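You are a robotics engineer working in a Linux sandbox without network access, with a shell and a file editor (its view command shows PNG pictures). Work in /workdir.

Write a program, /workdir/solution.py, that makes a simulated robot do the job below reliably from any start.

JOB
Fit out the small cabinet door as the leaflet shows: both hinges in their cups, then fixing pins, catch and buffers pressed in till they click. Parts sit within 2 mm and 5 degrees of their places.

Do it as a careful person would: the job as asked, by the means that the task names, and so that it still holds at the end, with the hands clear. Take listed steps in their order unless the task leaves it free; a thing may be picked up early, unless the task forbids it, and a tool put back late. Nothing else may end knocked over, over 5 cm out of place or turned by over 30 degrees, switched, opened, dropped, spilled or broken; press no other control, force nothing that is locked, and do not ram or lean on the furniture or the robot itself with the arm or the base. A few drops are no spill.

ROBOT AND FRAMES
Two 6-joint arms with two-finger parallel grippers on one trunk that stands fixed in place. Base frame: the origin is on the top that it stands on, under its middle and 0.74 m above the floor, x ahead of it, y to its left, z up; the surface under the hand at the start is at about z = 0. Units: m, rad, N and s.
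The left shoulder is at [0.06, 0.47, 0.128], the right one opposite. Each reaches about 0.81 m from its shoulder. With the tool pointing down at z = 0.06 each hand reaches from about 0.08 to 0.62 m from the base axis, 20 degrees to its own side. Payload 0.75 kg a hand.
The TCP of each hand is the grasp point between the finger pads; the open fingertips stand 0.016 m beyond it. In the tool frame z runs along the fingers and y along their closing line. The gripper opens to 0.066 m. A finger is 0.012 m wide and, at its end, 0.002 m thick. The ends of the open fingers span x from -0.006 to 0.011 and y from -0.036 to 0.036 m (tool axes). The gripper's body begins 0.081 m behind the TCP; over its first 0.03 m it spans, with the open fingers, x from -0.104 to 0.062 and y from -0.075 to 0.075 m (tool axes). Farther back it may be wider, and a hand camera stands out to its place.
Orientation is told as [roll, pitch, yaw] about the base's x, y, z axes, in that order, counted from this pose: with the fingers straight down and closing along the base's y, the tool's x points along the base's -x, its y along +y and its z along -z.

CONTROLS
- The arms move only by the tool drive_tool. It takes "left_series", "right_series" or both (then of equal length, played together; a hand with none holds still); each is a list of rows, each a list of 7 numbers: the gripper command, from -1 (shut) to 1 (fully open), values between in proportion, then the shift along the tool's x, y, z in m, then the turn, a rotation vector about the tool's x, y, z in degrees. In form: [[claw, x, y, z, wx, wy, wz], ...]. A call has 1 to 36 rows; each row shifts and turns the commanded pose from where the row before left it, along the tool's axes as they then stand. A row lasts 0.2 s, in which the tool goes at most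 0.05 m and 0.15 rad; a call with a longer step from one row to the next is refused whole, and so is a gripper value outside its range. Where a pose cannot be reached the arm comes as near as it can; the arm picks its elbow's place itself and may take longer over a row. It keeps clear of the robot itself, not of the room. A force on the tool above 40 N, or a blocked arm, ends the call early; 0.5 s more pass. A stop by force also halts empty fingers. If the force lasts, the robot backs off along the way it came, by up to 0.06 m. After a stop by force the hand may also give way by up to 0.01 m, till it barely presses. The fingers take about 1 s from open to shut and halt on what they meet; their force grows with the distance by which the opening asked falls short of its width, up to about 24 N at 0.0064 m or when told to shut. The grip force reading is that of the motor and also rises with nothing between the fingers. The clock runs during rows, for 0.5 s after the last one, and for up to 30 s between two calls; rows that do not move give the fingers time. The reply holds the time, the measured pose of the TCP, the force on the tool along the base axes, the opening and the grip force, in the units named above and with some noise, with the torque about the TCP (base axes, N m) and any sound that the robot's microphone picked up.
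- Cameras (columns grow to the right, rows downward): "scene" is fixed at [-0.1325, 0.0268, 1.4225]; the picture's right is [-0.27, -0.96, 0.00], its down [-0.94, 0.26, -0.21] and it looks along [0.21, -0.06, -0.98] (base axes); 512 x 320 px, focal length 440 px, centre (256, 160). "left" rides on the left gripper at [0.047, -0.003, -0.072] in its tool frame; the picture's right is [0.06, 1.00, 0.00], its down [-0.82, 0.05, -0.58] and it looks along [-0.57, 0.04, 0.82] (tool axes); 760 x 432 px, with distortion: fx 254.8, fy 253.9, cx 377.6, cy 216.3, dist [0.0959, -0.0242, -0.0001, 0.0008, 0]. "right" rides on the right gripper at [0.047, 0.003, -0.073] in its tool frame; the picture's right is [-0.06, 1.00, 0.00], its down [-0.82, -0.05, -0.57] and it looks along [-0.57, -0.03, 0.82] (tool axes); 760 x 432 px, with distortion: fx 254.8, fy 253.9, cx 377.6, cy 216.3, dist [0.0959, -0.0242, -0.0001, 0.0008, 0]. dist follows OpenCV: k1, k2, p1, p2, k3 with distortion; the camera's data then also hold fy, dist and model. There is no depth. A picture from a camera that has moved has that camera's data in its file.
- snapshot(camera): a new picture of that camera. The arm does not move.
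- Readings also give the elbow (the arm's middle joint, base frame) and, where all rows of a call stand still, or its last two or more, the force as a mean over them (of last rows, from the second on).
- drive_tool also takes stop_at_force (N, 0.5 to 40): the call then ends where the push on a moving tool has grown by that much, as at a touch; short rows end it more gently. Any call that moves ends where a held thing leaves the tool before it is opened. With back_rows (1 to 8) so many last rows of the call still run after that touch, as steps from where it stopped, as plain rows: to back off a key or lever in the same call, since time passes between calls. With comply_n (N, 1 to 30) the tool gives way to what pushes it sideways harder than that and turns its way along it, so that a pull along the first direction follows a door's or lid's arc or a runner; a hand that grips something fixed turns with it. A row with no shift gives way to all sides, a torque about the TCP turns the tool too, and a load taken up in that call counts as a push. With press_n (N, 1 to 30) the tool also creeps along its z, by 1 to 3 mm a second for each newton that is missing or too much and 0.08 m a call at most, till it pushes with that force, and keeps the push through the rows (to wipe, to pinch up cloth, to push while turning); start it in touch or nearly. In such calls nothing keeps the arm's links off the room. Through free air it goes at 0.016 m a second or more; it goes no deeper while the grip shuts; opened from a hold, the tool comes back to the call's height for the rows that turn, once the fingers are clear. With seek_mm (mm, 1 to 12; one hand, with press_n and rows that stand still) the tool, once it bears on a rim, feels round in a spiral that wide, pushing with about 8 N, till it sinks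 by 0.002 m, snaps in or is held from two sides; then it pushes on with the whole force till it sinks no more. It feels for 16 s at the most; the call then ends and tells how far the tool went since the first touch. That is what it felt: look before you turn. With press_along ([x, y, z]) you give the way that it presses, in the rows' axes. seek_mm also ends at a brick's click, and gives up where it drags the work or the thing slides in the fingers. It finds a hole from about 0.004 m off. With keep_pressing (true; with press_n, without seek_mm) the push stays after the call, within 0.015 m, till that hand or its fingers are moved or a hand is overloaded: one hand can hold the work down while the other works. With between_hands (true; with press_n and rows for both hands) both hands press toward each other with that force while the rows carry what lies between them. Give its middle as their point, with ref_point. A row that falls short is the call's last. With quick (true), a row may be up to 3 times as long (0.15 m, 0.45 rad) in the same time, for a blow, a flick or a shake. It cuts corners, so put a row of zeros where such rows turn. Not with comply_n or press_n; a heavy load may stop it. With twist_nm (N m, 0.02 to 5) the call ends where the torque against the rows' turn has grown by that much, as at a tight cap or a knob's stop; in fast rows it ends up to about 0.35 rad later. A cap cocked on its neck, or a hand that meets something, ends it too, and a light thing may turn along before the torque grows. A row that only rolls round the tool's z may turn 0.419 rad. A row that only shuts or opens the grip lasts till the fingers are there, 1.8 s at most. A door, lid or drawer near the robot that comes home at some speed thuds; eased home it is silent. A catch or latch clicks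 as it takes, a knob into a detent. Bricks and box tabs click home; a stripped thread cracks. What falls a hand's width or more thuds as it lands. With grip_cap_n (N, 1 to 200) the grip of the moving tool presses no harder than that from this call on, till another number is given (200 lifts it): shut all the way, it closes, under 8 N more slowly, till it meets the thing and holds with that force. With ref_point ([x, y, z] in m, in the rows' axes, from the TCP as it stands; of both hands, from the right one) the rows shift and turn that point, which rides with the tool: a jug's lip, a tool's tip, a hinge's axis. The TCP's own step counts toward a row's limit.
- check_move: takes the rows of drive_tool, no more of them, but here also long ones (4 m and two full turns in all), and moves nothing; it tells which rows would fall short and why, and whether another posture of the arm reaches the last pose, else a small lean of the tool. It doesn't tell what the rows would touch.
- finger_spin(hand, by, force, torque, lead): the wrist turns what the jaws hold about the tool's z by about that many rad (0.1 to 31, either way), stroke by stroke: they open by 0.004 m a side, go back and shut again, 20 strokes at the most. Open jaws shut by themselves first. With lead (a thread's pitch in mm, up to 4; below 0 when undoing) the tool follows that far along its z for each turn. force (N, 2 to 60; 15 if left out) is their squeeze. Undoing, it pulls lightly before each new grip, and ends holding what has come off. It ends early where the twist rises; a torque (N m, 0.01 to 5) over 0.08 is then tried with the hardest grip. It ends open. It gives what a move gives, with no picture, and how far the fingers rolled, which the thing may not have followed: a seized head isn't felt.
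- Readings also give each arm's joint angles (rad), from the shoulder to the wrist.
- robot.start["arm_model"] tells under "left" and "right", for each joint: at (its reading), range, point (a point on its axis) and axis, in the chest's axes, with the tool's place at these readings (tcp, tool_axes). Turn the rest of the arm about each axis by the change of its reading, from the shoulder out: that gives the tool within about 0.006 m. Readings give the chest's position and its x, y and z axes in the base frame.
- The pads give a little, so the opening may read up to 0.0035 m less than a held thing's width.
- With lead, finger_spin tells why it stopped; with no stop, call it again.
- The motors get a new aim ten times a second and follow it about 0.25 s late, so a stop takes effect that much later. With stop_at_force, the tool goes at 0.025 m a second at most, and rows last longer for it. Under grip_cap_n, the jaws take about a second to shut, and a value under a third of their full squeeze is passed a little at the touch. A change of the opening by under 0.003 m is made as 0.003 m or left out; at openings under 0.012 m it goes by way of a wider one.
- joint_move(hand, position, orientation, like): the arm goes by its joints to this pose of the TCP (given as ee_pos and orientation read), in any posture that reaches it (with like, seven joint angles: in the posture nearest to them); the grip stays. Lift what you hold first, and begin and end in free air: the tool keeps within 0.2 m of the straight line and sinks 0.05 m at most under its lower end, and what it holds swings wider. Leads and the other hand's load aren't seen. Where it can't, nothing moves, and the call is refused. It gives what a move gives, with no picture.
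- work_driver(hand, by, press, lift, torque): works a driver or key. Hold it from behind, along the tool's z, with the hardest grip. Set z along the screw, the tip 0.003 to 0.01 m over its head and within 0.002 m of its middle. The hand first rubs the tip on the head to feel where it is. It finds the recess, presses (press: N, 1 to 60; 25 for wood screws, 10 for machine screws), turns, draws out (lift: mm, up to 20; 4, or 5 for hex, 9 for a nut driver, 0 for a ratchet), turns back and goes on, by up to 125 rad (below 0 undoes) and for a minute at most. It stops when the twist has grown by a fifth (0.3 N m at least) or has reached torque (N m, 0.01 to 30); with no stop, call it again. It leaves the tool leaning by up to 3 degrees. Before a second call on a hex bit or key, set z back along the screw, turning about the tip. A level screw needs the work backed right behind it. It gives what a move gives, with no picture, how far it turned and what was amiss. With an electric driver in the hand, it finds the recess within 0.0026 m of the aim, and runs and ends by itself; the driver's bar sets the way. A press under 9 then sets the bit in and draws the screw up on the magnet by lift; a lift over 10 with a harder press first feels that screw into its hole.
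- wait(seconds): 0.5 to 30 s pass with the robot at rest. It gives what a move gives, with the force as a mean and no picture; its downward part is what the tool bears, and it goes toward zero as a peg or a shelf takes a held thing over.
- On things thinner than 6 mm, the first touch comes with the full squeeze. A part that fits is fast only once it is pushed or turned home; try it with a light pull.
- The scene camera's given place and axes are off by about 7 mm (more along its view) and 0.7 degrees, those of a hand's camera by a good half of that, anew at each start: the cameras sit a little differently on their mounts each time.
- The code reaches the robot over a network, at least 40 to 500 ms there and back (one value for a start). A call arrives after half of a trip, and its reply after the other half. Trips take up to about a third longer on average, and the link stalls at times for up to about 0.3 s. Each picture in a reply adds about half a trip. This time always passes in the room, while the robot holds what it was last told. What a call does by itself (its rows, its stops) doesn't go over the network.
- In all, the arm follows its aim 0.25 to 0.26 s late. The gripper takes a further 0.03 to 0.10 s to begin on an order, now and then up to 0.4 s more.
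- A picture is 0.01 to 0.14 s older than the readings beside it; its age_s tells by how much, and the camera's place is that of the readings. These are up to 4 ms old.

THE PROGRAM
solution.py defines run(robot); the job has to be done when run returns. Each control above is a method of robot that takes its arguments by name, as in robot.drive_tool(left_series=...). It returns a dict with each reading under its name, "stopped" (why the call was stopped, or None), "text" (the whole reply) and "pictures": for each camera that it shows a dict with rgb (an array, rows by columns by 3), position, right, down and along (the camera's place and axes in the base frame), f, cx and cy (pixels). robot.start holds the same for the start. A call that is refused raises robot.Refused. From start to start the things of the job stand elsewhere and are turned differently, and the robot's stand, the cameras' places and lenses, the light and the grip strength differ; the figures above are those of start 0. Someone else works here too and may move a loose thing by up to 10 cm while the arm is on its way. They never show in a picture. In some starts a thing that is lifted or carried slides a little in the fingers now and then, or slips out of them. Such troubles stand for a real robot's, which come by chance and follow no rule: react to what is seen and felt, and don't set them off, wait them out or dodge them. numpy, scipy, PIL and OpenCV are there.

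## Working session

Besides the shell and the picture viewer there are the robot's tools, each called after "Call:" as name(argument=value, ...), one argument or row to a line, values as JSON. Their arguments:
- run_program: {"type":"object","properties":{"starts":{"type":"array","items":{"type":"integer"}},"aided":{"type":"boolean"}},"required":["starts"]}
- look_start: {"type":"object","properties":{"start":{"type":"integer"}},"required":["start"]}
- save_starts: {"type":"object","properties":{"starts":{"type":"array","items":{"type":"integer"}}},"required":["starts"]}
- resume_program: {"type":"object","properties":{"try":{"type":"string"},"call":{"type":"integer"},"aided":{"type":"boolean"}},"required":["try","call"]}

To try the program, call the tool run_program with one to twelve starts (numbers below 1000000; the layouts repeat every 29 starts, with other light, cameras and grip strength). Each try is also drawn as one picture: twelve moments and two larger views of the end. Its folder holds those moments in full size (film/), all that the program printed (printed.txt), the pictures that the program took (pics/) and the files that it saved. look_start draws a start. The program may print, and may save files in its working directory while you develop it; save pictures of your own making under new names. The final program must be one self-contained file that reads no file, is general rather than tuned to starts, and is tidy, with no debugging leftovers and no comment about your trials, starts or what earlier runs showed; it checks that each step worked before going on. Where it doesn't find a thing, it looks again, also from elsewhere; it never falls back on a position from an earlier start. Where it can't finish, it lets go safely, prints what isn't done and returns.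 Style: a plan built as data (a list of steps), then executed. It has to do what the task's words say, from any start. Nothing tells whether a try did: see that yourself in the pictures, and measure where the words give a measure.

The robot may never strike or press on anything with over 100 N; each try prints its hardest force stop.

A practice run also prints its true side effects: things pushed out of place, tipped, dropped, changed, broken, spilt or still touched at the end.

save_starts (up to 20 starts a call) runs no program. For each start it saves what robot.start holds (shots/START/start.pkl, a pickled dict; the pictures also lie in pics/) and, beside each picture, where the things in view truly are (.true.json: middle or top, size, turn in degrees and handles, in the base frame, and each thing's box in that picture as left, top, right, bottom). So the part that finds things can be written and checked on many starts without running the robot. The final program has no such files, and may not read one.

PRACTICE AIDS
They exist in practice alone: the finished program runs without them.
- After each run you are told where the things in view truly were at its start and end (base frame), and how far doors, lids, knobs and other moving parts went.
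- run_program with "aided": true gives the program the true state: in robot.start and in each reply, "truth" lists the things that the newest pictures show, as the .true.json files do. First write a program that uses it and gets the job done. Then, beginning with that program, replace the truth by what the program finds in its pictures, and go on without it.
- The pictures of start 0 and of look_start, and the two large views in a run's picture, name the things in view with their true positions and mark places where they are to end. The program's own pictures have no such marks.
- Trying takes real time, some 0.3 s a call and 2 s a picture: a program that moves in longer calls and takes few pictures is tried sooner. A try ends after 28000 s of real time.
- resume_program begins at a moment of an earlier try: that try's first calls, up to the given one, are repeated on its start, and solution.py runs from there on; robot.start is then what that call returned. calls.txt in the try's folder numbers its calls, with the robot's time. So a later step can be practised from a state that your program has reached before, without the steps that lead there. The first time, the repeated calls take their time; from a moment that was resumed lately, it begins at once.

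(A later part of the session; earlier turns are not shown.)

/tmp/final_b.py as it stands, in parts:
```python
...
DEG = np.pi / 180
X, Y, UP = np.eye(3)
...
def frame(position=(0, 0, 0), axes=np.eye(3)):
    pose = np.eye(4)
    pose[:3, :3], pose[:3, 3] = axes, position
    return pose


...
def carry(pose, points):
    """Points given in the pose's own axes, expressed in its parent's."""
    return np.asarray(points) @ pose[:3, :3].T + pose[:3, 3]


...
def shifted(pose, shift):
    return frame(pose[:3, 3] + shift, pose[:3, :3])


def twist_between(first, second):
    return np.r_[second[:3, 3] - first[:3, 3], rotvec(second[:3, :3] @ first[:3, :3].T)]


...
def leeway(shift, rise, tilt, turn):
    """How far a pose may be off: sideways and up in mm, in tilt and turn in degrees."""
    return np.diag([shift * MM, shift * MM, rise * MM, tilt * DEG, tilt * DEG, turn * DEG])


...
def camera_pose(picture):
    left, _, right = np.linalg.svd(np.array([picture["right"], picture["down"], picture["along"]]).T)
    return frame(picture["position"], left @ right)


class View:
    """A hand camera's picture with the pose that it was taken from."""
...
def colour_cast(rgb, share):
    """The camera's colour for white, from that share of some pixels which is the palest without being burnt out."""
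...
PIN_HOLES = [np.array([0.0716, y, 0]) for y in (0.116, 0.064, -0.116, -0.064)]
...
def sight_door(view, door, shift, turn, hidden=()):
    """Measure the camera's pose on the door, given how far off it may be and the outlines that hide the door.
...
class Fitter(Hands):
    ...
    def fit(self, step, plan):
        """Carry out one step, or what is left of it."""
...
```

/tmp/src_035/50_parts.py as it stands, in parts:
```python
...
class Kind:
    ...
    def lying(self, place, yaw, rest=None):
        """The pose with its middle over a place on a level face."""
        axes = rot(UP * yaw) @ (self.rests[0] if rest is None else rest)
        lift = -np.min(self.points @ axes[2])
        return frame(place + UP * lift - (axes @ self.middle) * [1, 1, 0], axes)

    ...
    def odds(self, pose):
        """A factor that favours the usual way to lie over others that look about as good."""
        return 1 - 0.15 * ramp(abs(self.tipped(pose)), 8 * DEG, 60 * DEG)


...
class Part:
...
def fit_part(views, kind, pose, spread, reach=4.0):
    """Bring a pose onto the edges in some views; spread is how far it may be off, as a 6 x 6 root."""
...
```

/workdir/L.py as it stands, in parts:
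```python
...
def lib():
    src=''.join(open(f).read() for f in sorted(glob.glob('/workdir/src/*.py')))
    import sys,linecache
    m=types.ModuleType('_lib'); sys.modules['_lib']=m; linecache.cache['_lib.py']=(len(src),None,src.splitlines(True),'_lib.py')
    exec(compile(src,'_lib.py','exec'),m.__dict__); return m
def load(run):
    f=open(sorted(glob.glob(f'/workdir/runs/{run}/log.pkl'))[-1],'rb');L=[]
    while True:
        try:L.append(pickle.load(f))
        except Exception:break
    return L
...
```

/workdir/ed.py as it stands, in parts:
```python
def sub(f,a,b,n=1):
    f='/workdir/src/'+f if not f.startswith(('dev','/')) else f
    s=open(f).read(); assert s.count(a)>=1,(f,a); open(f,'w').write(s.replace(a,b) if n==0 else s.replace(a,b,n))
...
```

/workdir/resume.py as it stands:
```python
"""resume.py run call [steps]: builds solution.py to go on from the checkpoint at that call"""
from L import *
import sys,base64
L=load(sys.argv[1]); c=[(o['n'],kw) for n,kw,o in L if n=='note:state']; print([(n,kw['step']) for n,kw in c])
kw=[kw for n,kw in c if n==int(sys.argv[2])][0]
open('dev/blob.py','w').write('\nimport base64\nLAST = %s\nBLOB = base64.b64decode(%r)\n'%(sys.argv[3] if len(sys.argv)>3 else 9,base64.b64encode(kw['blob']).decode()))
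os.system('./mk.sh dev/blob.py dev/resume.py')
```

View /workdir/v/m.png

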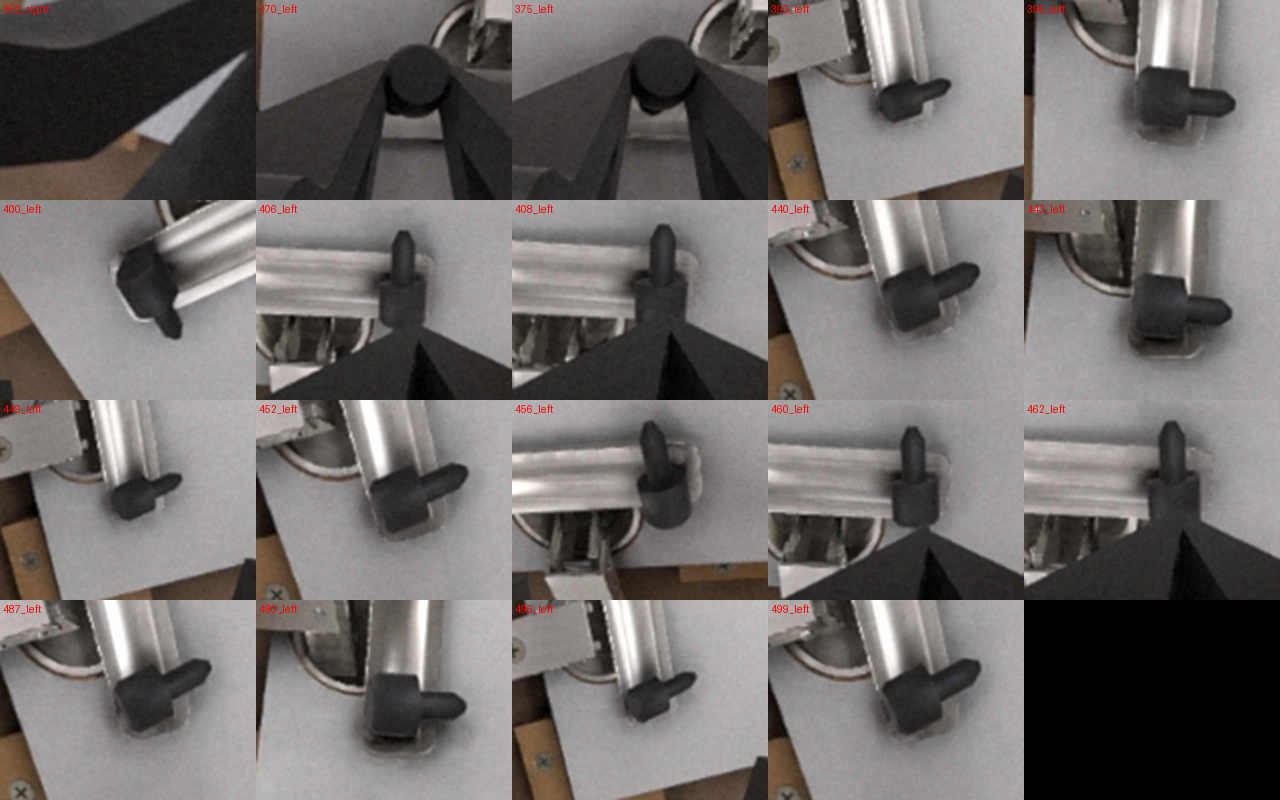

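```bash
cd /workdir && sed -n 113,240p src/80_eyes.py; sed -n 140,321p src/50_parts.py
```

```text
                arm.learn(view, information)
                pixels = view.project(carry(door, DOOR_WHITE))
                whites += list(sample(view.rgb, pixels[sample(view.free, pixels, 0) == 1]) * arm.white)
        arm.white = colour_cast(np.array(whites), 1.0)
        return door

    def anchor(self, door):
        """Shift the door, and all that was measured on it, till the shoulders stand where they should."""
        told = np.array([arm.shoulder for arm in self.arms])
        found = told + [arm.calibration[:3] for arm in self.arms]
        turn = rot(UP * wrap(bearing(told[0] - told[1]) - bearing(found[0] - found[1])))
        change = frame((told.mean(axis=0) - turn @ found.mean(axis=0)) * [1, 1, 0], turn)
        for arm in self.arms:
            arm.sightings = [(q, change @ seen, root) for q, seen, root in arm.sightings]
            arm.calibrate()
        return change @ door

    def look(self, arm):
        """A picture; where it shows the door, that tells more exactly where the hand is."""
        view = arm.snapshot()
        parts = self.bench.parts()
        if arm.held:
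            parts.append(Part(arm.held.kind, arm.true_pose(view.q) @ arm.held.pose))
        hidden = [view.around(body) for part in parts for body in part.bodies]
        pose, _, count = sight_door(view, self.bench.door, 1.2 * MM, 0.25 * DEG, hidden)
        arm.drift = np.eye(4)
        if count >= 20 and from_rim(self.bench.door, arm.pose[:3, 3]) < 0.03:
            arm.drift, view.pose = pose @ inverse(view.pose), pose
        return view

    def look_at(self, place, distance, wish, arms):
        for _, arm, tool in self.planner.viewpoints(place, distance, arms, wish)[:12]:
            if self.travel(arm, tool, OPENING):
                return self.look(arm)
        return None

    def parts_in(self, sights, reach):
        """The loose parts in some views, each within some reach of the place that it was taken of."""
        def search(view, near, kinds, known):
            def wanted(place):
                return (np.linalg.norm(place - near) < reach and unit(place - view.pose[:3, 3])[2] < -0.55
                        and self.bench.could_lie(place))

            view = copy.copy(view)
            bodies = self.bench.bodies() + [body for part in self.bench.fitted + known for body in part.bodies]
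            view.free = view.free * (1 - view.filled([view.around(body) for body in bodies], 2))
            return find_parts(view, self.bench.door, wanted, filter(self.bench.missing, kinds))

        hinges = distinct(best_first([part for sight in sights for part in search(*sight, [HINGE], [])]))
        hinges = hinges[:self.bench.missing(HINGE)]
        return distinct(hinges + best_first([part for sight in sights
                                             for part in search(*sight, [CATCH, BUFFER, PIN], hinges)]))

    def survey(self):
        """Look over the whole table, each time from other places, and list the loose parts anew."""
        farther, around = [(0, 0), (0.05, 18), (-0.04, -10)][self.surveys % 3]
        self.surveys += 1
        views = []
        for arm, (radius, angle) in itertools.product(self.arms, SURVEY_PLACES):
            outward = heading(-arm.outward * min(angle + around, 95) * DEG)
            place = arm.shoulder * [1, 1, 0] + (radius + farther) * outward
            view = self.look_at(place, 0.26, lambda _, axes, ray: ramp(-axes[:, 0] @ outward, 0.3, 1) * ray[2] ** 4,
                                [arm])
            if view:
                self.bench.add(view)
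                views.append((view, place))
        self.bench.map_out()
        self.bench.loose = self.parts_in(views, 0.3)

    def close_view(self, part, unlike=None, back=0.0):
        """A look at a part, past what stands around it: from above or, given another view, from well beside that."""
        def wish(arm, axes, ray):
            handy = 1 - 0.2 * np.linalg.norm(arm.pose[:3, 3] - place) - 0.02 * np.linalg.norm(axes - arm.pose[:3, :3])
            sight = place - np.outer(np.linspace(0.012, 0.06, 13), ray)
            handy *= ramp(max(self.bench.from_low(sight, [part]).min(), 0), -0.0005, 0.006)
            if unlike is None:
                return handy * ray[2] ** 4
            apart = np.arccos(np.clip(ray @ unit(place - unlike.pose[:3, 3]), -1, 1))
            return handy * ramp(apart, 10 * DEG, 35 * DEG) * ray[2] ** 2

        place = part.place
        for distance in (0.125, 0.165, 0.215):
            view = self.look_at(place, distance + back + 1.2 * part.kind.radius, wish, self.arms)
            if view:
                return view
        raise Trouble("no camera gets near enough")

    def inspect(self, part):
        """Look closely for a loose part where it was last seen, and around there; gives it as it lies now."""
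        bench, kind = self.bench, part.kind
        for back in (0, 0.095, 0):
            view = self.close_view(part, back=back)
            found = self.parts_in([(view, part.place)], 0.16)
            unmoved = fit_part([view], kind, part.pose, leeway(1.5, 1, 3, 5), 6)
            if bench.level(part.place) and unmoved.match > 0.7:
                found = distinct(best_first([*found, replace(unmoved, match=0.9 * unmoved.match)]))
            seen = min((other for other in found if other.kind is kind), default=None,
                       key=lambda other: np.linalg.norm(other.place - part.place))
            bench.forget(part)
            bench.loose = distinct([other for other in found if other is seen or other.match > 0.7]
                                   + bench.loose + found)
            if seen and not back and np.linalg.norm(seen.place - part.place) < 0.03:
                return self.measure(seen, view)
            if seen is None and back:
                break
            part = seen or part
        raise Trouble(f"the {kind.name} is not where it was seen")

    def measure(self, part, view):
        """Fix a loose part's pose; where it may lean or be tipped, that takes a second view."""
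        kind, views = part.kind, [view]
        level = self.bench.level(part.place)
        if not level or part.match < 0.75 or kind is HINGE:
            views.append(self.close_view(part, unlike=view))
            under, yaw = part.place * [1, 1, 0] + UP * level, bearing(part.pose[:3, 1]) - np.pi / 2
            turns = (0, np.pi) if part.match < 0.75 and kind is not HINGE else (0,)
            guesses = [part.pose] + [kind.lying(under, yaw + turn, rest) for rest in kind.rests for turn in turns]
            fits = [fit_part(views, kind, guess, leeway(3, 4, 15, 8), 7) for guess in guesses]
            seen = max(fits, key=lambda fit: fit.match * kind.odds(kind.righted(fit.pose)))
            part.pose, part.match = kind.righted(seen.pose), seen.match
        flat = levelled(part, level)
        if flat is not None:
            seen = fit_part(views, kind, flat, leeway(2, 0.1, 0.3, 6), 3)
            part.pose, part.match = seen.pose, seen.match
        if part.match < 0.35:
            self.bench.forget(part)
            raise Trouble(f"what looked like a {kind.name} is none")
        return part
            depth = np.einsum("nmi,mi->nm", beyond[:, None] - corners[other], normals[other]).max(axis=1)
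            shown &= (depth > 0.5) | (other == index)
        points.append(spots[shown])
        across.append(normals[index][first][shown])
    return np.concatenate(points), np.concatenate(across)


def part_edges(view, kind, pixels, across, reach):
    """Near each pixel of an outline: the offset of the clearest edge, its strength, and if it is in view."""
    offsets = np.arange(-reach - 1.5, reach + 1.6, 0.5)
    spots = pixels[:, None] + offsets[:, None] * across[:, None]
    light = sample(view.light, spots, 0)
    tint = sample(-2.5 * view.redness if kind.colour == "red" else view.warmth, spots, 0)
    step = (light[:, 4:] - light[:, :-4]) / (light.mean(axis=1, keepdims=True) + 15)
    step = (step if kind.colour == "black" else np.abs(step)) + 1.2 * (tint[:, 4:] - tint[:, :-4])
    rows = np.arange(len(pixels))
    peak = 1 + np.argmax(step[:, 1:-1] * (1 - 0.4 * (offsets[3:-3] / reach) ** 2), axis=1)
    before, top, after = (step[rows, peak + k] for k in (-1, 0, 1))
    between = np.clip(0.25 * (before - after) / np.minimum(before - 2 * top + after, -1e-6), -0.5, 0.5)
    return offsets[2:-2][peak] + between, top, sample(view.free, pixels, 0) > 0.99


def fit_part(views, kind, pose, spread, reach=4.0):
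    """Bring a pose onto the edges in some views; spread is how far it may be off, as a 6 x 6 root."""
    guess, bloom = pose, 0.0
    prior = np.diag(np.r_[np.zeros(6), 0.4 ** -2])
    prior[:6, :6] = np.linalg.inv(spread @ spread.T)
    for reach in np.round(np.geomspace(reach, 2, 2 + int(reach / 2)) * 2) / 2:
        seen = []
        for view in views:
            points, across = outline(view, kind, pose)
            pixels = view.project(carry(pose, points))
            offset, strength, shown = part_edges(view, kind, pixels, across, reach)
            seen.append((view, points[shown], (pixels + offset[:, None] * across)[shown], across[shown],
                         ramp(strength[shown], 0.03, 0.12), shown.mean()))

        def misses(change):
            moved = nudged(pose, change[:6])
            return np.concatenate([np.sum((view.project(carry(moved, points)) - edges) * across, axis=1)
                                   for view, points, edges, across, *_ in seen]) + bloom + change[6]

        clear = np.concatenate([entry[4] for entry in seen])
        if len(clear) < 8:
            return Part(kind, guess)
        for tolerance in reach / np.array([2, 3, 4]):
            miss, slope = gradient(misses, 7)
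            trust = 0.5 * clear / (1 + (miss / tolerance) ** 2) / tolerance ** 2
            step = -np.linalg.solve(slope.T @ (slope * trust[:, None]) + prior,
                                    slope.T @ (trust * miss) + prior @ np.r_[twist_between(guess, pose), bloom])
            pose, bloom = nudged(pose, step[:6]), bloom + step[6]
    in_view = max(entry[5] for entry in seen)
    return Part(kind, pose, np.mean(clear * (np.abs(miss) < 1.0)) * ramp(in_view, 0.2, 0.8))


def silhouette(view, kind, pose):
    return [cv2.convexHull(np.float32(view.project(carry(pose, face)))) for face in kind.faces]


def likeness(view, kind, on_door):
    """For each pixel, from 0 to 1, how much it looks like this kind of part and not like what lies under it."""
    if kind.colour == "red":
        return ramp(view.redness, 0.04, 0.10) * view.free
    white = morphed(view.light, cv2.MORPH_CLOSE, 61) + 1
    if kind.colour == "black":
        stands_out = ramp(view.light / white, 0.93, 0.78)
    elif kind is HINGE:
        rough = ramp(morphed(view.light, cv2.MORPH_GRADIENT, 3) / white, 0.04, 0.08)
        stands_out = morphed(rough * on_door * view.free, cv2.MORPH_CLOSE, 15)
    else:
        crisp = convex_patches((view.crispness > 0.018) * morphed(on_door * view.free, cv2.MORPH_ERODE, 13), 8)
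        stands_out = morphed(convex_patches(morphed(crisp, cv2.MORPH_DILATE, 15), 0), cv2.MORPH_ERODE, 19)
    grey = ramp(view.warmth, 0.32, 0.16) * ramp(view.redness, -0.14, -0.08)
    return (grey * np.where(on_door, stands_out, 1) * view.free).astype(np.float32)


def edge_field(light):
    """The edges' directions as doubled angles, so that their sign does not count."""
    slope = slopes(light)
    doubled = (slope / (np.abs(slope) + 1e-6)) ** 2 * ramp(np.abs(slope) / (light + 15), 0.01, 0.04)
    return cv2.GaussianBlur(np.dstack([doubled.real, doubled.imag]).astype(np.float32), (0, 0), 1.5)


def match_blob(view, kind, features, box, level):
    """The lying poses that best explain the patch in a box of the picture, each with its score."""
    centre = box[:2] + box[2:] / 2
    found = []
    for rest, yaw in itertools.product(kind.rests, range(0, 360, 10 if kind is HINGE else 15)):
        if abs(rest[2, 2]) > 0.99 and yaw * kind.symmetry >= 360:
            continue
        pose = kind.lying(UP * level, yaw * DEG, rest)
        height = carry(pose, np.concatenate(kind.faces).mean(axis=0))[2]
        start = view.on_level(centre, height)
        pose = shifted(pose, start * [1, 1, 0])
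        shapes = silhouette(view, kind, pose)
        corners = np.concatenate(shapes)[:, 0]
        low = np.floor(corners.min(axis=0)) - 5
        size = np.int32(corners.max(axis=0) - low + 6)
        if size.max() > 360:
            continue
        inside = np.zeros(size[::-1], np.float32)
        for shape in shapes:
            cv2.fillPoly(inside, [np.int32((shape - low) * 16)], 1, shift=4)
        around = cv2.dilate(inside, np.ones((7, 7))) - inside
        edges = edge_field(100 * inside + 50)
        template = np.dstack([inside / inside.sum() - 0.7 * around / around.sum(), 0.6 * edges / np.sum(edges ** 2)])
        play = np.int32(np.abs(box[2:] - size + 10) / 2 + 0.12 * size + 2)
        window = cv2.warpAffine(features, np.c_[np.eye(2), play - low], tuple(size + 2 * play), flags=cv2.INTER_NEAREST)
        _, score, _, shift = cv2.minMaxLoc(cv2.matchTemplate(window, template, cv2.TM_CCORR))
        found.append((score * kind.odds(pose), shifted(pose, view.on_level(centre + shift - play, height) - start)))
    return sorted(found, key=lambda entry: -entry[0])


def resemblance(view, part, like):
    """How well the pixels within a part's outline suit it, from 0 to 1."""
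    shapes = silhouette(view, part.kind, part.pose)
    inside = view.filled(shapes) * view.free > 0
    around = (view.filled(shapes, 14) - view.filled(shapes, 6)) * view.free > 0
    if not inside.any() or not around.any():
        return 0.0
    white = view.light * np.where(view.warmth > 0.2, np.where(view.redness < -0.05, 1.4, 2.2), 1)
    tone = np.median(view.light[inside]) / (np.percentile(white[around], 65) + 1)
    darkest, lightest = part.kind.tone
    return (ramp(like[inside].mean(), 0.3, 0.7)
            * ramp(tone, darkest - 0.15, darkest) * ramp(tone, lightest + 0.15, lightest))


def best_first(parts):
    return sorted(parts, key=lambda part: -part.match)


def distinct(parts):
    """Of parts that take up the same room, only the first."""
    def clash(first, second):
        return (np.linalg.norm((first.place - second.place)[:2]) < 0.009
                or box_distance(carry(inverse(first.pose), second.place[None]), first.kind.boxes)[0] < 0.004)

    kept = []
    for part in parts:
        if not any(clash(other, part) for other in kept):
            kept.append(part)
    return kept


def levelled(part, level):
    """The part lying flat on a level face where it nearly does; else None."""
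    tilt = np.cross(max((part.pose[:3, :3] @ rest[2] for rest in part.kind.rests), key=lambda up: up[2]), UP)
    pose = nudged(part.pose, np.r_[0, 0, 0, tilt])
    pose = shifted(pose, part.place - carry(pose, part.kind.middle))
    gap = Part(part.kind, pose).bottom - level
    if np.linalg.norm(tilt) * part.kind.radius < 0.0025 and gap < 0.0025 and (gap > -0.005 or not level):
        return shifted(pose, -UP * gap)
    return None


def find_parts(view, door, wanted, kinds):
    """The parts that lie loose in a view, at places for which wanted(place) holds."""
    on_door = view.filled([view.around(carry(door, DOOR_RIM))], 2)
    edges = edge_field(view.light) * (view.free * ramp(view.crispness, 0.004, 0.014))[..., None]
    found = []
    for kind in kinds:
        like = likeness(view, kind, on_door)
        joined = morphed(morphed(like > 0.6, cv2.MORPH_CLOSE, 9 if kind is HINGE else 1), cv2.MORPH_OPEN, 4)
        for *box, area in cv2.connectedComponentsWithStats(np.uint8(joined))[2][1:]:
            box = np.array(box, float)
            centre = box[:2] + box[2:] / 2
            level = DOOR_TOP * (from_rim(door, view.on_level(centre, DOOR_TOP)) < 0)
            place = view.on_level(centre, level + 0.008)
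            usual = sum(map(cv2.contourArea, silhouette(view, kind, kind.lying(place - UP * 0.008, 0))))
            if not 0.2 < area / (usual + 1) < 4 or not wanted(place):
                continue
            for _ in range(1 + int(area / usual / 1.3)):
                tried = [fit_part([view], kind, pose, leeway(4, 1, 4, 10), 5 if kind is HINGE else 3)
                         for score, pose in match_blob(view, kind, np.dstack([like, edges]), box, level)[:4]
                         if score > 0.45]
                tried = [Part(kind, part.pose, part.match * kind.odds(part.pose) * resemblance(view, part, like))
                         for part in tried]
                part = max(tried, key=lambda part: part.match, default=None)
                if part is None or part.match < 0.4:
                    break
                like = like * (1 - view.filled(silhouette(view, kind, part.pose), 1))
                found.append(part)
    return found
```

```bash
cd /workdir && cat dev/state.py dev/resume.py dev/trace.py dev/log.py L.py | cut -c1-220
```

```text
KINDS = [HINGE, CATCH, BUFFER, PIN]


def dump_state(robot, state):
    import io, pickle, zlib
    G = globals()
    class P(pickle.Pickler):
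        def persistent_id(s, o):
            if o is robot: return ('robot', '')
            if isinstance(o, Kind): return ('kind', o.name)
            if isinstance(o, type) and G.get(o.__name__) is o and o.__module__ == Kind.__module__: return ('class', o.__name__)
    bench = state[0].bench; votes = bench.votes; bench.votes = votes.astype(np.float16)
    replies = [a.reply for a in state[0].arms]
    for a in state[0].arms: a.reply = {'t': a.reply['t']}
    f = io.BytesIO(); P(f).dump(state); bench.votes = votes
    for a, r in zip(state[0].arms, replies): a.reply = r
    return zlib.compress(f.getvalue(), 1)


def load_state(robot, blob):
    import io, pickle, zlib
    G = globals()
    class U(pickle.Unpickler):
        def persistent_load(s, p):
            return robot if p[0] == 'robot' else {k.name: k for k in KINDS}[p[1]] if p[0] == 'kind' else G[p[1]]
    state = U(io.BytesIO(zlib.decompress(blob))).load()
    state[0].bench.votes = state[0].bench.votes.astype(float)
    return state


def experiment(robot):
    f, plan = load_state(robot, BLOB)
    f.work_through(plan[:LAST])
    for arm in f.arms: f.park(arm)
    print("Not done:", ", ".join(step.name for step in plan if not step.done) or "nothing")


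def _install():
    import functools, time, traceback
    G = globals(); ctx = dict(robot=None, depth=0, fitter=None, stack=[])
    out = open('trace.txt', 'w')
    def now():
        f = ctx['fitter']
        return max(a.reply['t'] for a in f.arms) if f and hasattr(f, 'arms') else 0
    def say(*a):
        print(f"{ctx['robot'].n:4d} {now():6.0f} " + ' ' * ctx['depth'], *a, file=out); out.flush()
    import signal, faulthandler
    def bark(*a): raise RuntimeError('watchdog')
    def watch():
        try: signal.signal(signal.SIGVTALRM, bark); signal.setitimer(signal.ITIMER_VIRTUAL, 400)
        except ValueError: pass
    def mm(v): return '[' + ' '.join(f'{x * 1000:.1f}' for x in v) + ']'
    def show(x):
        if isinstance(x, Part): return f"{x.kind.name}@{mm(x.place)} m{x.match:.2f} yaw{bearing(x.pose[:3, 1]) / DEG - 90:.0f} zx{np.round(x.pose[2, :3], 2).tolist()}"
        if isinstance(x, Hold): return f"hold({x.arm.side} {x.grip.centre} w{x.grip.width} f{x.flip} l{x.lean / DEG:.0f} g{x.gap * 1000:.1f})"
        if isinstance(x, Arm): return f"{x.side}{mm(x.pose[:3, 3])} w{x.width * 1000:.1f} F{x.force.round(1).tolist()}"
        if isinstance(x, (Step, Kind)): return x.name
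        if isinstance(x, (list, tuple)): return f"<{len(x)}:{show(x[0]) if len(x) else ''}{' ' + show(x[1]) if isinstance(x, tuple) and len(x) > 1 else ''}>"
        if isinstance(x, np.ndarray): return mm(x[:3, 3]) + f" az{bearing(-x[:3, 0]) / DEG:.0f} t{np.arccos(min(1, abs(x[2, 2]))) / DEG:.0f}" if x.shape == (4, 4) else mm(x) if x.shape == (3,) else 'arr'
        if isinstance(x, float): return f'{x:.4f}'
        return '' if x is None or callable(x) or isinstance(x, View) else str(x)
    def traced(cls, name, brief=False):
        f = getattr(cls, name)
        @functools.wraps(f)
        def g(self, *a, **k):
            head = f"{name}({', '.join(map(show, a))})"
            if not brief: say(head)
            ctx['depth'] += 1; ctx['stack'].append(name); t0 = time.time()
            try: r = f(self, *a, **k)
            except Trouble as e:
                ctx['depth'] -= 1; ctx['stack'].pop(); say('!!', head if brief else name, e); raise
            ctx['depth'] -= 1; ctx['stack'].pop()
            extra = show(a[0]) if a and isinstance(a[0], Arm) and cls is not Planner else show(self) if cls is Arm else f'{time.time() - t0:.1f}s' if cls is Planner else ''
            if brief or r is not None: say(head if brief else name, '->', show(r), extra)
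            return r
        setattr(cls, name, g)
    for n in 'calibrate survey inspect measure pick drag lay_down stage insert press fit recover check seen_in_hole'.split():
        if hasattr(Fitter, n): traced(Fitter, n)
    for n in 'lower look_in_hand let_go touch_down'.split(): traced(Fitter, n, True)
    for n in 'fetchings fitting_holds direct_holds spots pressings draggings way_out'.split(): traced(Planner, n, True)
    traced(Arm, 'settle', True); traced(Arm, 'push', True)
    work = Fitter.work_through
    def new_work(self, plan): ctx['plan'] = plan; return work(self, plan)
    Fitter.work_through = new_work
    inner = Fitter.fit
    def saving_fit(self, step, plan):
        if 'plan' in ctx: ctx['robot'].note('state', blob=dump_state(ctx['robot'], (self, ctx['plan'])), step=step.name)
        return inner(self, step, plan)
    Fitter.fit = saving_fit
    init = Eyes.__init__
    def new_init(self, robot): ctx['fitter'] = self; init(self, robot)
    Eyes.__init__ = new_init
    look = Eyes.look
    def new_look(self, arm):
        v = look(self, arm); ctx['view'] = ctx['robot'].n; v.n = ctx['robot'].n
        ctx['robot'].note('view', side=arm.side, tag='/'.join(ctx['stack'][-2:]), pose=v.pose, q=v.q, mount=v.mount, width=v.width, white=arm.white, drift=arm.drift,
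                          door=self.bench.door, held=arm.held and (arm.held.kind.name, arm.held.pose), fitted=[(p.kind.name, p.pose) for p in self.bench.fitted])
        if 'survey' not in ctx['stack']: say('look', show(arm), 'drift', mm(twist_between(arm.true_pose(arm.q), arm.pose)[:3]))
        return v
    Eyes.look = new_look
    move = Eyes.move
    def new_move(self, arm, tool, *a, **k):
        n = ctx['robot'].n; t0 = time.time(); ok = move(self, arm, tool, *a, **k)
        if not ok: say('no way', arm.side, show(tool), 'refused' if ctx['robot'].n > n else 'route', f'{time.time() - t0:.1f}s')
        elif ctx['stack'][-1:] not in (['survey'],): say('moved', arm.side, show(tool))
        return ok
    Eyes.move = new_move
    fit = G['fit_part']
    def new_fit(views, kind, pose, *a, **k):
        r = fit(views, kind, pose, *a, **k)
        if not ctx.get('finding'):
            ctx['robot'].note('fit', views=[v.n for v in views], kind=kind.name, before=pose, after=r.pose, match=r.match, tag='/'.join(ctx['stack'][-2:]))
            d = twist_between(pose, r.pose); say('fit', show(r), 'moved', mm(r.place - carry(pose, kind.middle)), np.round(d[3:] / DEG, 1).tolist())
        return r
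    G['fit_part'] = new_fit
    find = G['find_parts']
    def new_find(view, *a, **k):
        ctx['finding'] = True; r = find(view, *a, **k); ctx['finding'] = False
        ctx['robot'].note('found', view=view.n, parts=[(p.kind.name, p.pose, p.match) for p in r])
        if 'survey' not in ctx['stack'] and r: say('found', '; '.join(map(show, r)))
        return r
    G['find_parts'] = new_find
    survey = Fitter.survey
    def new_survey(self):
        survey(self); b = self.bench
        for p in b.loose: say('  loose', show(p))
        ctx['robot'].note('bench', door=b.door, leaflet=b.leaflet, racks=b.from_racks.astype(np.float16), walls=b.from_walls.astype(np.float16),
                          loose=[(p.kind.name, p.pose, p.match) for p in b.loose], cal=[a.calibration for a in self.arms], white=[a.white for a in self.arms])
    Fitter.survey = new_survey
    drive = Arm.drive
    def new_drive(self, rows, **o):
        watch()
        ok = drive(self, rows, **o)
        odd = [l for l in self.reply['text'].split('\n') if not l.startswith(('t:', 'left_', 'right_', 'chest', 'left joints', 'right joints', 'stops so far')) and l]
        if not ok or odd or ctx['stack'][-1:] == ['push']: say('drive', len(rows), ok, show(self), odd)
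        return ok
    Arm.drive = new_drive
    plain = G['run']
    if 'BLOB' in G:
        load = G['load_state']
        def new_load(robot, blob):
            state = load(robot, blob); ctx['fitter'] = state[0]; return state
        G['load_state'] = new_load
    def run(robot):
        ctx['robot'] = Tap(robot)
        faulthandler.dump_traceback_later(3900, exit=True, file=out)
        try: signal.signal(signal.SIGALRM, bark); signal.alarm(3600)
        except ValueError: say('no alarm')
        try: G.get('experiment', plain)(ctx['robot'])
        except Exception: say(traceback.format_exc()); raise
        finally: faulthandler.cancel_dump_traceback_later()
    G['run'] = run; G['say'] = say; G['show'] = show
_install()


class Tap:
    """Development only: logs every call."""
    def __init__(s, robot):
        import pickle
        s.r = robot; s.start = robot.start; s.Refused = robot.Refused; s.f = open('log.pkl', 'wb'); s.n = 0
        s.truth = robot.start.get('truth'); s.put('start', {}, robot.start)
    def put(s, name, kw, out):
        import pickle
        o = dict(out)
        o['pictures'] = {c: {a: (cv2.imencode('.png', b)[1] if a == 'rgb' else b) for a, b in p.items()} for c, p in out.get('pictures', {}).items()}
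        pickle.dump((name, kw, o), s.f); s.f.flush()
    def note(s, name, **kw):
        import pickle
        pickle.dump(('note:' + name, kw, {'n': s.n}), s.f); s.f.flush()
    def __getattr__(s, name):
        def call(**kw):
            out = getattr(s.r, name)(**kw); s.n += 1; s.put(name, kw, out)
            if 'truth' in out: s.truth = out['truth']
            return out
        return call
import pickle,glob,cv2,numpy as np,runpy,types,os
np.set_printoptions(precision=2,suppress=True,linewidth=200)
from mont import mont
def lib():
    src=''.join(open(f).read() for f in sorted(glob.glob('/workdir/src/*.py')))
    import sys,linecache
    m=types.ModuleType('_lib'); sys.modules['_lib']=m; linecache.cache['_lib.py']=(len(src),None,src.splitlines(True),'_lib.py')
    exec(compile(src,'_lib.py','exec'),m.__dict__); return m
def load(run):
    f=open(sorted(glob.glob(f'/workdir/runs/{run}/log.pkl'))[-1],'rb');L=[]
    while True:
        try:L.append(pickle.load(f))
        except Exception:break
    return L
def pic(p): return dict(p,rgb=cv2.imdecode(p['rgb'],1))
def views(L,S):
    out=[]
    for n,kw,o in L:
        if n=='snapshot': last=(o['pictures'][kw['camera']],o.get('truth'))
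        if n=='note:view':
            v=S.View(pic(last[0]),kw['pose'],kw['q'],kw['mount'],kw['width']);v.tag=kw['tag'];v.side=kw['side'];v.truth=last[1];v.n=o['n'];v.kw=kw;out.append(v)
    return out
def bgr(v): return np.ascontiguousarray(np.clip(v.rgb,0,255).astype(np.uint8)[:,:,::-1])
RUNS9=[0,2,3,5,6,7,9,10,11,13,15,18]
def door_of(L): return [kw['door'] for n,kw,o in L if n=='note:sight'][0]
def all_truth(L):
    seen={}
    for n,kw,o in L:
        for t in o.get('truth') or []: seen[(t['name'],tuple(t['centre']))]=t
    return list(seen.values())
def to_world(L,S):
    d=[t for t in all_truth(L) if t['name']=='small cabinet door'][0]
    return door_of(L)@S.inverse(S.frame([*d['centre'][:2],0.018]))
def crop(im,c,h,s):
    M=np.array([[s,0,s*(h-c[0])],[0,s,s*(h-c[1])]],float)
    return cv2.warpAffine(im,M,(int(2*h*s),int(2*h*s)),flags=cv2.INTER_CUBIC)
def whiten(L,V,S):
    door=door_of(L); g=np.array([[x,y,0] for x in np.linspace(-.07,.05,7) for y in np.linspace(-.1,.1,9)])
    for side in ('left','right'):
        w=[]
        for v in V:
            if v.side==side and v.tag=='cal':
                p=v.project(S.carry(door,g)); c=S.sample(v.rgb,p); w+=list(c[(p[:,1]<165)&(c.min(1)>100)&(c.max(1)<250)])
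        w=np.array(w); w=np.median(w/w.mean(1,keepdims=True),0)
        for v in V:
            if v.side==side: v.rgb=(v.rgb/w).astype(np.float32)
    return V
def data(r,S):
    out,door,T=pickle.load(open(f'/workdir/v/d{r}.pkl','rb')); V=[]
    for o in out:
        v=S.View(dict(rgb=cv2.imdecode(o['png'],1)/0.9,f=o['f'][0],fy=o['f'][1],cx=o['c'][0],cy=o['c'][1],dist=o['d']),o['pose'],None,o['mount'],o['width']); v.tag,v.side,v.truth=o['tag'],o['side'],o['truth']; V.append(v
    return V,door,T
def kind_of(t,S): return {'pin-on hinge':S.HINGE,'fixing pin':S.PIN,'door buffer':S.BUFFER,'press-in catch':S.CATCH}.get(t['name'])
def draw(v,part,S,h=None,size=220,txt='',gamma=0.7):
    c=v.project(part.place); h=h or 1.25*part.kind.radius*255/max(0.03,(part.place-v.pose[:3,3])@v.pose[:3,2])+6; s=size/2/h
    im=crop((255*(bgr(v)/255.)**gamma).astype(np.uint8),c,h,s)
    for p in (v.project(S.carry(part.pose,S.outline(v,part.kind,part.pose)[0]))-c+h)*s: cv2.circle(im,(int(p[0]),int(p[1])),1,(0,255,0),-1)
    cv2.putText(im,txt,(2,12),0,0.42,(255,255,0)); return im
def tviews(L,S):
    """views of a traced run, by call number"""
    out={}
    for n,kw,o in L:
        if n=='snapshot': last=(o['pictures'][kw['camera']],o.get('truth'))
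        if n=='note:view': out[o['n']]=(last,kw)
    return out
def tview(TV,n,S):
    (p,truth),kw=TV[n]; v=S.View(pic(p),kw['pose'],kw['q'],kw['mount'],kw['width'],kw['white']); v.kw=kw; v.truth=truth; v.n=n; return v
def KIND(S,name): return {k.name:k for k in (S.HINGE,S.CATCH,S.BUFFER,S.PIN)}[name]
```

```bash
cd /workdir && cat src/40_door.py | sed -n 1,103p; sed -n 28,75p src/30_view.py; grep -h -A0 "seen_in_hole ->" runs/0{29,32,33,34,38,39}_*/trace.txt | grep -v hinge | cut -c1-120 | head -20
```

```text
# ---------------------------------------------------------------- the door
# Its axes: origin in the middle of its top face, x toward the hinge edge, z up.

DOOR_HALF = np.array([0.105, 0.150])
DOOR_TOP = 0.018
CUPS = [np.array([0.0826, y, 0]) for y in (0.090, -0.090)]
PIN_HOLES = [np.array([0.0716, y, 0]) for y in (0.116, 0.064, -0.116, -0.064)]
CATCH_HOLES = [np.array([-0.0816, y, 0]) for y in (0.016, -0.016)]
BUFFER_HOLES = [np.array([-0.0876, y, 0]) for y in (0.130, -0.130)]


def door_outline():
    """Points on the top face's edges and hole rims, with normals that lead off the face."""
    points, normals = [], []
    for along, across in ((0, 1), (1, 0)):
        for sign, offset in itertools.product((1, -1), np.arange(0.004, 2 * DOOR_HALF[along], 0.004)):
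            normals.append(sign * np.eye(3)[across])
            points.append(normals[-1] * DOOR_HALF[across] + np.eye(3)[along] * (offset - DOOR_HALF[along]))
    rims = ((CUPS, 0.0184, 32), (PIN_HOLES, 0.0039, 12), (CATCH_HOLES, 0.0034, 12), (BUFFER_HOLES, 0.0049, 12))
    for centres, radius, count in rims:
        for centre, angle in itertools.product(centres, np.arange(count) * 2 * np.pi / count):
            normals.append(-heading(angle))
            points.append(centre + radius * heading(angle))
    return np.array(points), np.array(normals)


DOOR_POINTS, DOOR_NORMALS = door_outline()
DOOR_RIM = np.concatenate([np.linspace(a, b, 20) for a, b in itertools.pairwise(
    np.array([(1, 1, 0), (-1, 1, 0), (-1, -1, 0), (1, -1, 0), (1, 1, 0)]) * np.r_[DOOR_HALF, 0])])


def from_rim(door, points):
    """How far points lie outside the door's outline."""
    return np.max(np.abs(carry(inverse(door), points)[..., :2]) - DOOR_HALF, axis=-1)


def rough_door(view):
    """The door's pose that best matches the pale patch on the wood, and the share that matches."""
    coloured = saturation(view.rgb) > 0.24
    pale = (~coloured & (view.rgb.min(axis=2) > 110)).astype(np.float32) - coloured
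    grid = np.stack(np.meshgrid(np.linspace(-1.2, 1.2, 18), np.linspace(-1.2, 1.2, 24), [0]), -1).reshape(-1, 3)
    sign = np.where(np.abs(grid).max(axis=1) < 1, 1.0, -1.0)
    grid[:, :2] *= DOOR_HALF
    best, best_score = None, -np.inf
    places = np.array(list(itertools.product(np.arange(0.2, 0.42, 0.006), np.arange(-0.16, 0.16, 0.006),
                                             [DOOR_TOP])))
    for yaw in np.arange(-15, 16, 3) * DEG:
        scores = sample(pale, view.project(places[:, None] + grid @ rot(UP * yaw).T), 0) @ sign / len(grid)
        if scores.max() > best_score:
            best, best_score = frame(places[scores.argmax()], rot(UP * yaw)), scores.max()
    return best, best_score


def door_edges(view, pose, points, normals, reach):
    """Near each projected point: the step from the white face to wood, its normal, and if found."""
    pixels = view.project(points, pose)
    along = view.project(points + np.cross(UP, normals) * MM, pose) - pixels
    across = unit(along[:, ::-1] * [1, -1])
    across *= np.sign(np.sum(across * (view.project(points + normals * MM, pose) - pixels), axis=1))[:, None]
    offsets = np.arange(-reach - 3, reach + 3.1, 0.5)
    profile = sample(view.rgb, pixels[:, None] + offsets[:, None] * across[:, None])
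    white, colour = profile.min(axis=2), saturation(profile)
    step = white[:, 4:-8] - white[:, 8:-4]
    plausible = ((colour[:, :-12] < 0.2) & (colour[:, 12:] > 0.27)
                 & (white[:, :-12] > 70) & (white[:, 12:] < 0.75 * white[:, :-12]))
    score = np.nan_to_num(np.where(plausible, step, 0))
    peak = np.clip(score.argmax(axis=1), 1, step.shape[1] - 2)
    rows = np.arange(len(points))
    before, top, after = (step[rows, peak + k] for k in (-1, 0, 1))
    found = (score[rows, peak] > 15) & (top >= before) & (top >= after)
    offset = offsets[6:-6][peak] + 0.25 * (before - after) / (before - 2 * top + after - 1e-6)
    return pixels + across * offset[:, None], across, found


def sight_door(view, door, shift, turn, hidden=()):
    """Measure the camera's pose on the door, given how far off it may be and the outlines that hide the door.

    Gives the pose, the information that the picture holds on it, and the number of edge points.
    """
    points, normals = carry(door, DOOR_POINTS), DOOR_NORMALS @ door[:3, :3].T
    shown = sample(view.free * (1 - view.filled(hidden, 4)), view.project(points), 1) > 0.5
    points, normals = points[shown], normals[shown]
    prior = np.diag(np.r_[[shift] * 3, [turn] * 3, 0.3] ** -2.0)
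    widest = np.clip(2.5 * view.focal[0] * (turn + shift / max(view.pose[2, 3], 0.08)), 4, 36)
    pose, bloom = view.pose, 0.0
    for reach in np.round(np.geomspace(widest, 2.5, int(2 + widest / 7))):
        edges, across, found = door_edges(view, pose, points, normals, reach)
        if found.sum() < 12:
            return view.pose, np.zeros((6, 6)), 0
        edges, across, seen = edges[found], across[found], points[found]
        for tolerance in reach / np.array([2, 3.5, 5, 6.5]):
            miss, slope = gradient(lambda d: np.sum((view.project(seen, nudged(pose, d[:6])) - edges) * across,
                                                    axis=1) + bloom + d[6], 7)
            trust = 1 / (1 + (miss / tolerance) ** 2) / max(0.4, tolerance) ** 2
            information = slope.T @ (slope * trust[:, None])
            strayed = np.r_[twist_between(view.pose, pose), bloom]
            step = -np.linalg.solve(information + prior, slope.T @ (trust * miss) + prior @ strayed)
            pose, bloom = nudged(pose, step[:6]), bloom + step[6]
    coupled = information[:6, 6]
    information = information[:6, :6] - np.outer(coupled, coupled) / (information[6, 6] + prior[6, 6])
    return pose, information, int(np.sum(np.abs(miss) < 0.7))
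class View:
    """A hand camera's picture with the pose that it was taken from."""

    def __init__(self, picture, pose, q, mount, width, white=(1, 1, 1)):
        self.rgb = (picture["rgb"] / white).astype(np.float32)
        self.focal = np.array([picture["f"], picture.get("fy", picture["f"])])
        self.centre = np.array([picture["cx"], picture["cy"]])
        self.distortion = np.array(picture.get("dist", np.zeros(5)), float)
        self.pose, self.q, self.mount, self.width = pose, q, mount, width

    def project(self, points, pose=None):
        """Pixels of points; those that the lens cannot see land far outside the picture."""
        pose = self.pose if pose is None else pose
        local = (points - pose[:3, 3]) @ pose[:3, :3]
        depth = np.maximum(local[..., 2], 0.005)
        x, y = local[..., 0] / depth, local[..., 1] / depth
        spread = np.minimum(x * x + y * y, 3.0)
        k1, k2, p1, p2, k3 = self.distortion
        gain = 1 + spread * (k1 + spread * (k2 + spread * k3))
        bent = np.stack([x * gain + 2 * p1 * x * y + p2 * (spread + 2 * x * x),
                         y * gain + 2 * p2 * x * y + p1 * (spread + 2 * y * y)], -1)
        return bent * self.focal + self.centre

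    def on_level(self, pixel, height):
        """Where the ray through a pixel meets a horizontal plane."""
        matrix = np.array([[self.focal[0], 0, self.centre[0]], [0, self.focal[1], self.centre[1]], [0, 0, 1]])
        flat = cv2.undistortPoints(np.array([[pixel]], float), matrix, self.distortion)[0, 0]
        ray = self.pose[:3, :3] @ np.r_[flat, 1]
        return self.pose[:3, 3] + ray * (height - self.pose[2, 3]) / min(ray[2], -1e-3)

    def filled(self, outlines, grow=0):
        """A mask of the picture with these outlines filled in and grown by some pixels."""
        mask = np.zeros(self.rgb.shape[:2], np.uint8)
        for outline in outlines:
            cv2.fillPoly(mask, [np.int32(np.clip(outline, -4000, 4000) * 16)], 1, shift=4)
        return cv2.dilate(mask, np.ones((2 * grow + 1,) * 2)).astype(np.float32)

    def around(self, points):
        """The outline of a convex body, from those of its points that are in front of the camera."""
        ahead = points[(points - self.pose[:3, 3]) @ self.pose[:3, 2] > 0.01]
        return cv2.convexHull(np.float32(self.project(ahead))) if len(ahead) else np.zeros((1, 1, 2))

    @cached_property
    def free(self):
        """1 where the hand's own fingers do not hide the scene."""
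        sections = [self.project(finger_points(self.width, side, depths), self.mount)
                    for side in (1, -1) for depths in ((16, -35), (-35, -47, -55, -81))]
        return 1 - self.filled([cv2.convexHull(np.float32(section)) for section in sections], 3)
--
--
--
--
--
--
--
--
--
--
--
--
--
--
--
--
--
--
--
--
```

```bash
cd /workdir && cat > e91.py <<'E'
from ed import *
sub('50_parts.py','''def silhouette(view, kind, pose):''','''def fallen_over(views, part):
    """The best fit of a part that does not stand in its seat, but lies with its head across it."""
    kind, seat = part.kind, part.pose[:3, 3]
    guesses = [kind.lying(seat, yaw, rest) for rest in kind.rests for yaw in np.arange(0, 360, 30) * DEG
               if abs(rest[2, 2]) < 0.99 or yaw * kind.symmetry < 2 * np.pi]
    fits = [fit_part(views, kind, shifted(pose, (seat - carry(pose, UP * kind.top / 2)) * [1, 1, 0]),
                     leeway(3, 1, 4, 15), 6) for pose in guesses]
    return max(fits, key=lambda fit: fit.match * kind.odds(fit.pose))


def silhouette(view, kind, pose):''')
E
python3 e91.py; cat > an54.py <<'E'
from L import *
import json,time
S=lib(); door=S.frame([0.33,-0.025,0.018]); R='runs/040_start58024/pics/'
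seat=door@S.frame(S.PIN_HOLES[0]+S.UP*0.0025); V={}
for n in (393,396,440,443,449,452,487,490,496,499,530,533,559,562,598,601):
    c=json.load(open(R+f'{n}_left.json')); c['rgb']=cv2.imread(R+f'{n}_left.png')[:,:,::-1]
    pose=S.camera_pose(c)
    mount=S.frame([0.047,-0.003,-0.072],np.array([[0.06,1,0],[-0.82,0.05,-0.58],[-0.57,0.04,0.82]]).T)
    v=S.View(c,pose,None,mount,0.066); v=S.View(c,pose,None,mount,0.066,S.colour_cast(v.rgb,0.2))
    for d in ((8e-3,3*S.DEG),(4e-3,1.5*S.DEG),(1.2e-3,.3*S.DEG)): v.pose,_,cnt=S.sight_door(v,door,*d)
    V[n]=v
    part=S.Part(S.PIN,seat); t=time.time()
    a=S.fit_part([v],S.PIN,S.shifted(seat,S.UP*0.00325),S.leeway(1.5,4.25,2,3),6); b=S.fallen_over([v],part)
    print(n,cnt,'stand %.2f'%a.match,S.twist_between(seat,a.pose)[:3]*1000,'lie %.2f'%b.match,b.place*1000,b.pose[:3,2],'%.1fs'%(time.time()-t))
    if len(V)%2==0:
        vs=list(V.values())[-2:]
        a=S.fit_part(vs,S.PIN,S.shifted(seat,S.UP*0.00325),S.leeway(1.5,4.25,2,3),6); b=S.fallen_over(vs,part)
        print('   both stand %.2f'%a.match,'lie %.2f'%b.match,b.place*1000)
E
python3 an54.py
```

```text
393 93 stand 0.52 [ 1.78 -0.45  3.16] lie 0.87 [398.18  90.59  26.31] [1.   0.06 0.08] 0.2s
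396 71 stand 0.62 [2.08 1.44 2.43] lie 0.90 [398.18  91.27  25.84] [0.99 0.04 0.16] 0.2s
   both stand 0.60 lie 0.89 [398.06  90.9   24.5 ]
440 78 stand 0.43 [ 0.11 -0.23  4.51] lie 0.82 [396.87  90.    26.25] [0.99 0.11 0.09] 0.2s
443 61 stand 0.38 [ 1.51  0.17 -0.48] lie 0.71 [397.61  91.44  25.98] [0.98 0.12 0.16] 0.2s
   both stand 0.41 lie 0.74 [397.1   89.97  24.41]
449 97 stand 0.52 [ 1.92 -0.24  2.68] lie 0.82 [398.04  89.9   26.34] [0.99 0.14 0.06] 0.2s
452 78 stand 0.44 [ 0.42 -0.36  6.03] lie 0.85 [397.06  89.99  26.27] [0.99 0.12 0.04] 0.2s
   both stand 0.47 lie 0.88 [396.99  89.97  25.46]
487 76 stand 0.43 [-0.28 -0.26  5.57] lie 0.93 [396.25  89.69  26.19] [0.98 0.18 0.08] 0.2s
490 65 stand 0.35 [1.73 0.63 0.21] lie 0.84 [397.35  90.7   25.85] [0.97 0.16 0.17] 0.2s
   both stand 0.42 lie 0.72 [396.67  89.71  24.68]
496 97 stand 0.52 [1.74 0.02 2.73] lie 0.77 [397.37  89.69  26.29] [0.98 0.2  0.07] 0.2s
499 78 stand 0.50 [-0.12 -0.1   4.92] lie 0.88 [396.4   89.75  26.23] [0.98 0.17 0.06] 0.2s
   both stand 0.43 lie 0.87 [396.53  89.74  25.34]
530 77 stand 0.57 [-0.57 -0.23  5.92] lie 0.94 [396.01  89.55  26.36] [0.98 0.19 0.08] 0.2s
533 56 stand 0.30 [ 1.84  0.09 -1.01] lie 0.75 [398.04  91.31  25.9 ] [0.98 0.19 0.11] 0.2s
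   both stand 0.40 lie 0.57 [396.6   89.64  24.16]
559 79 stand 0.55 [-0.19 -0.31  5.35] lie 0.95 [396.46  89.62  26.36] [0.98 0.2  0.05] 0.2s
562 65 stand 0.45 [ 0.97  0.   -0.52] lie 0.86 [397.02  90.14  25.78] [0.98 0.17 0.07] 0.2s
   both stand 0.45 lie 0.83 [396.72  89.65  25.28]
598 80 stand 0.54 [ 0.3  -0.03  6.45] lie 0.84 [396.87  90.    26.34] [0.99 0.16 0.04] 0.2s
601 61 stand 0.33 [ 1.85 -0.12 -1.34] lie 0.68 [397.96  91.34  25.48] [0.98 0.13 0.14] 0.2s
   both stand 0.42 lie 0.63 [397.12  89.99  24.05]
```

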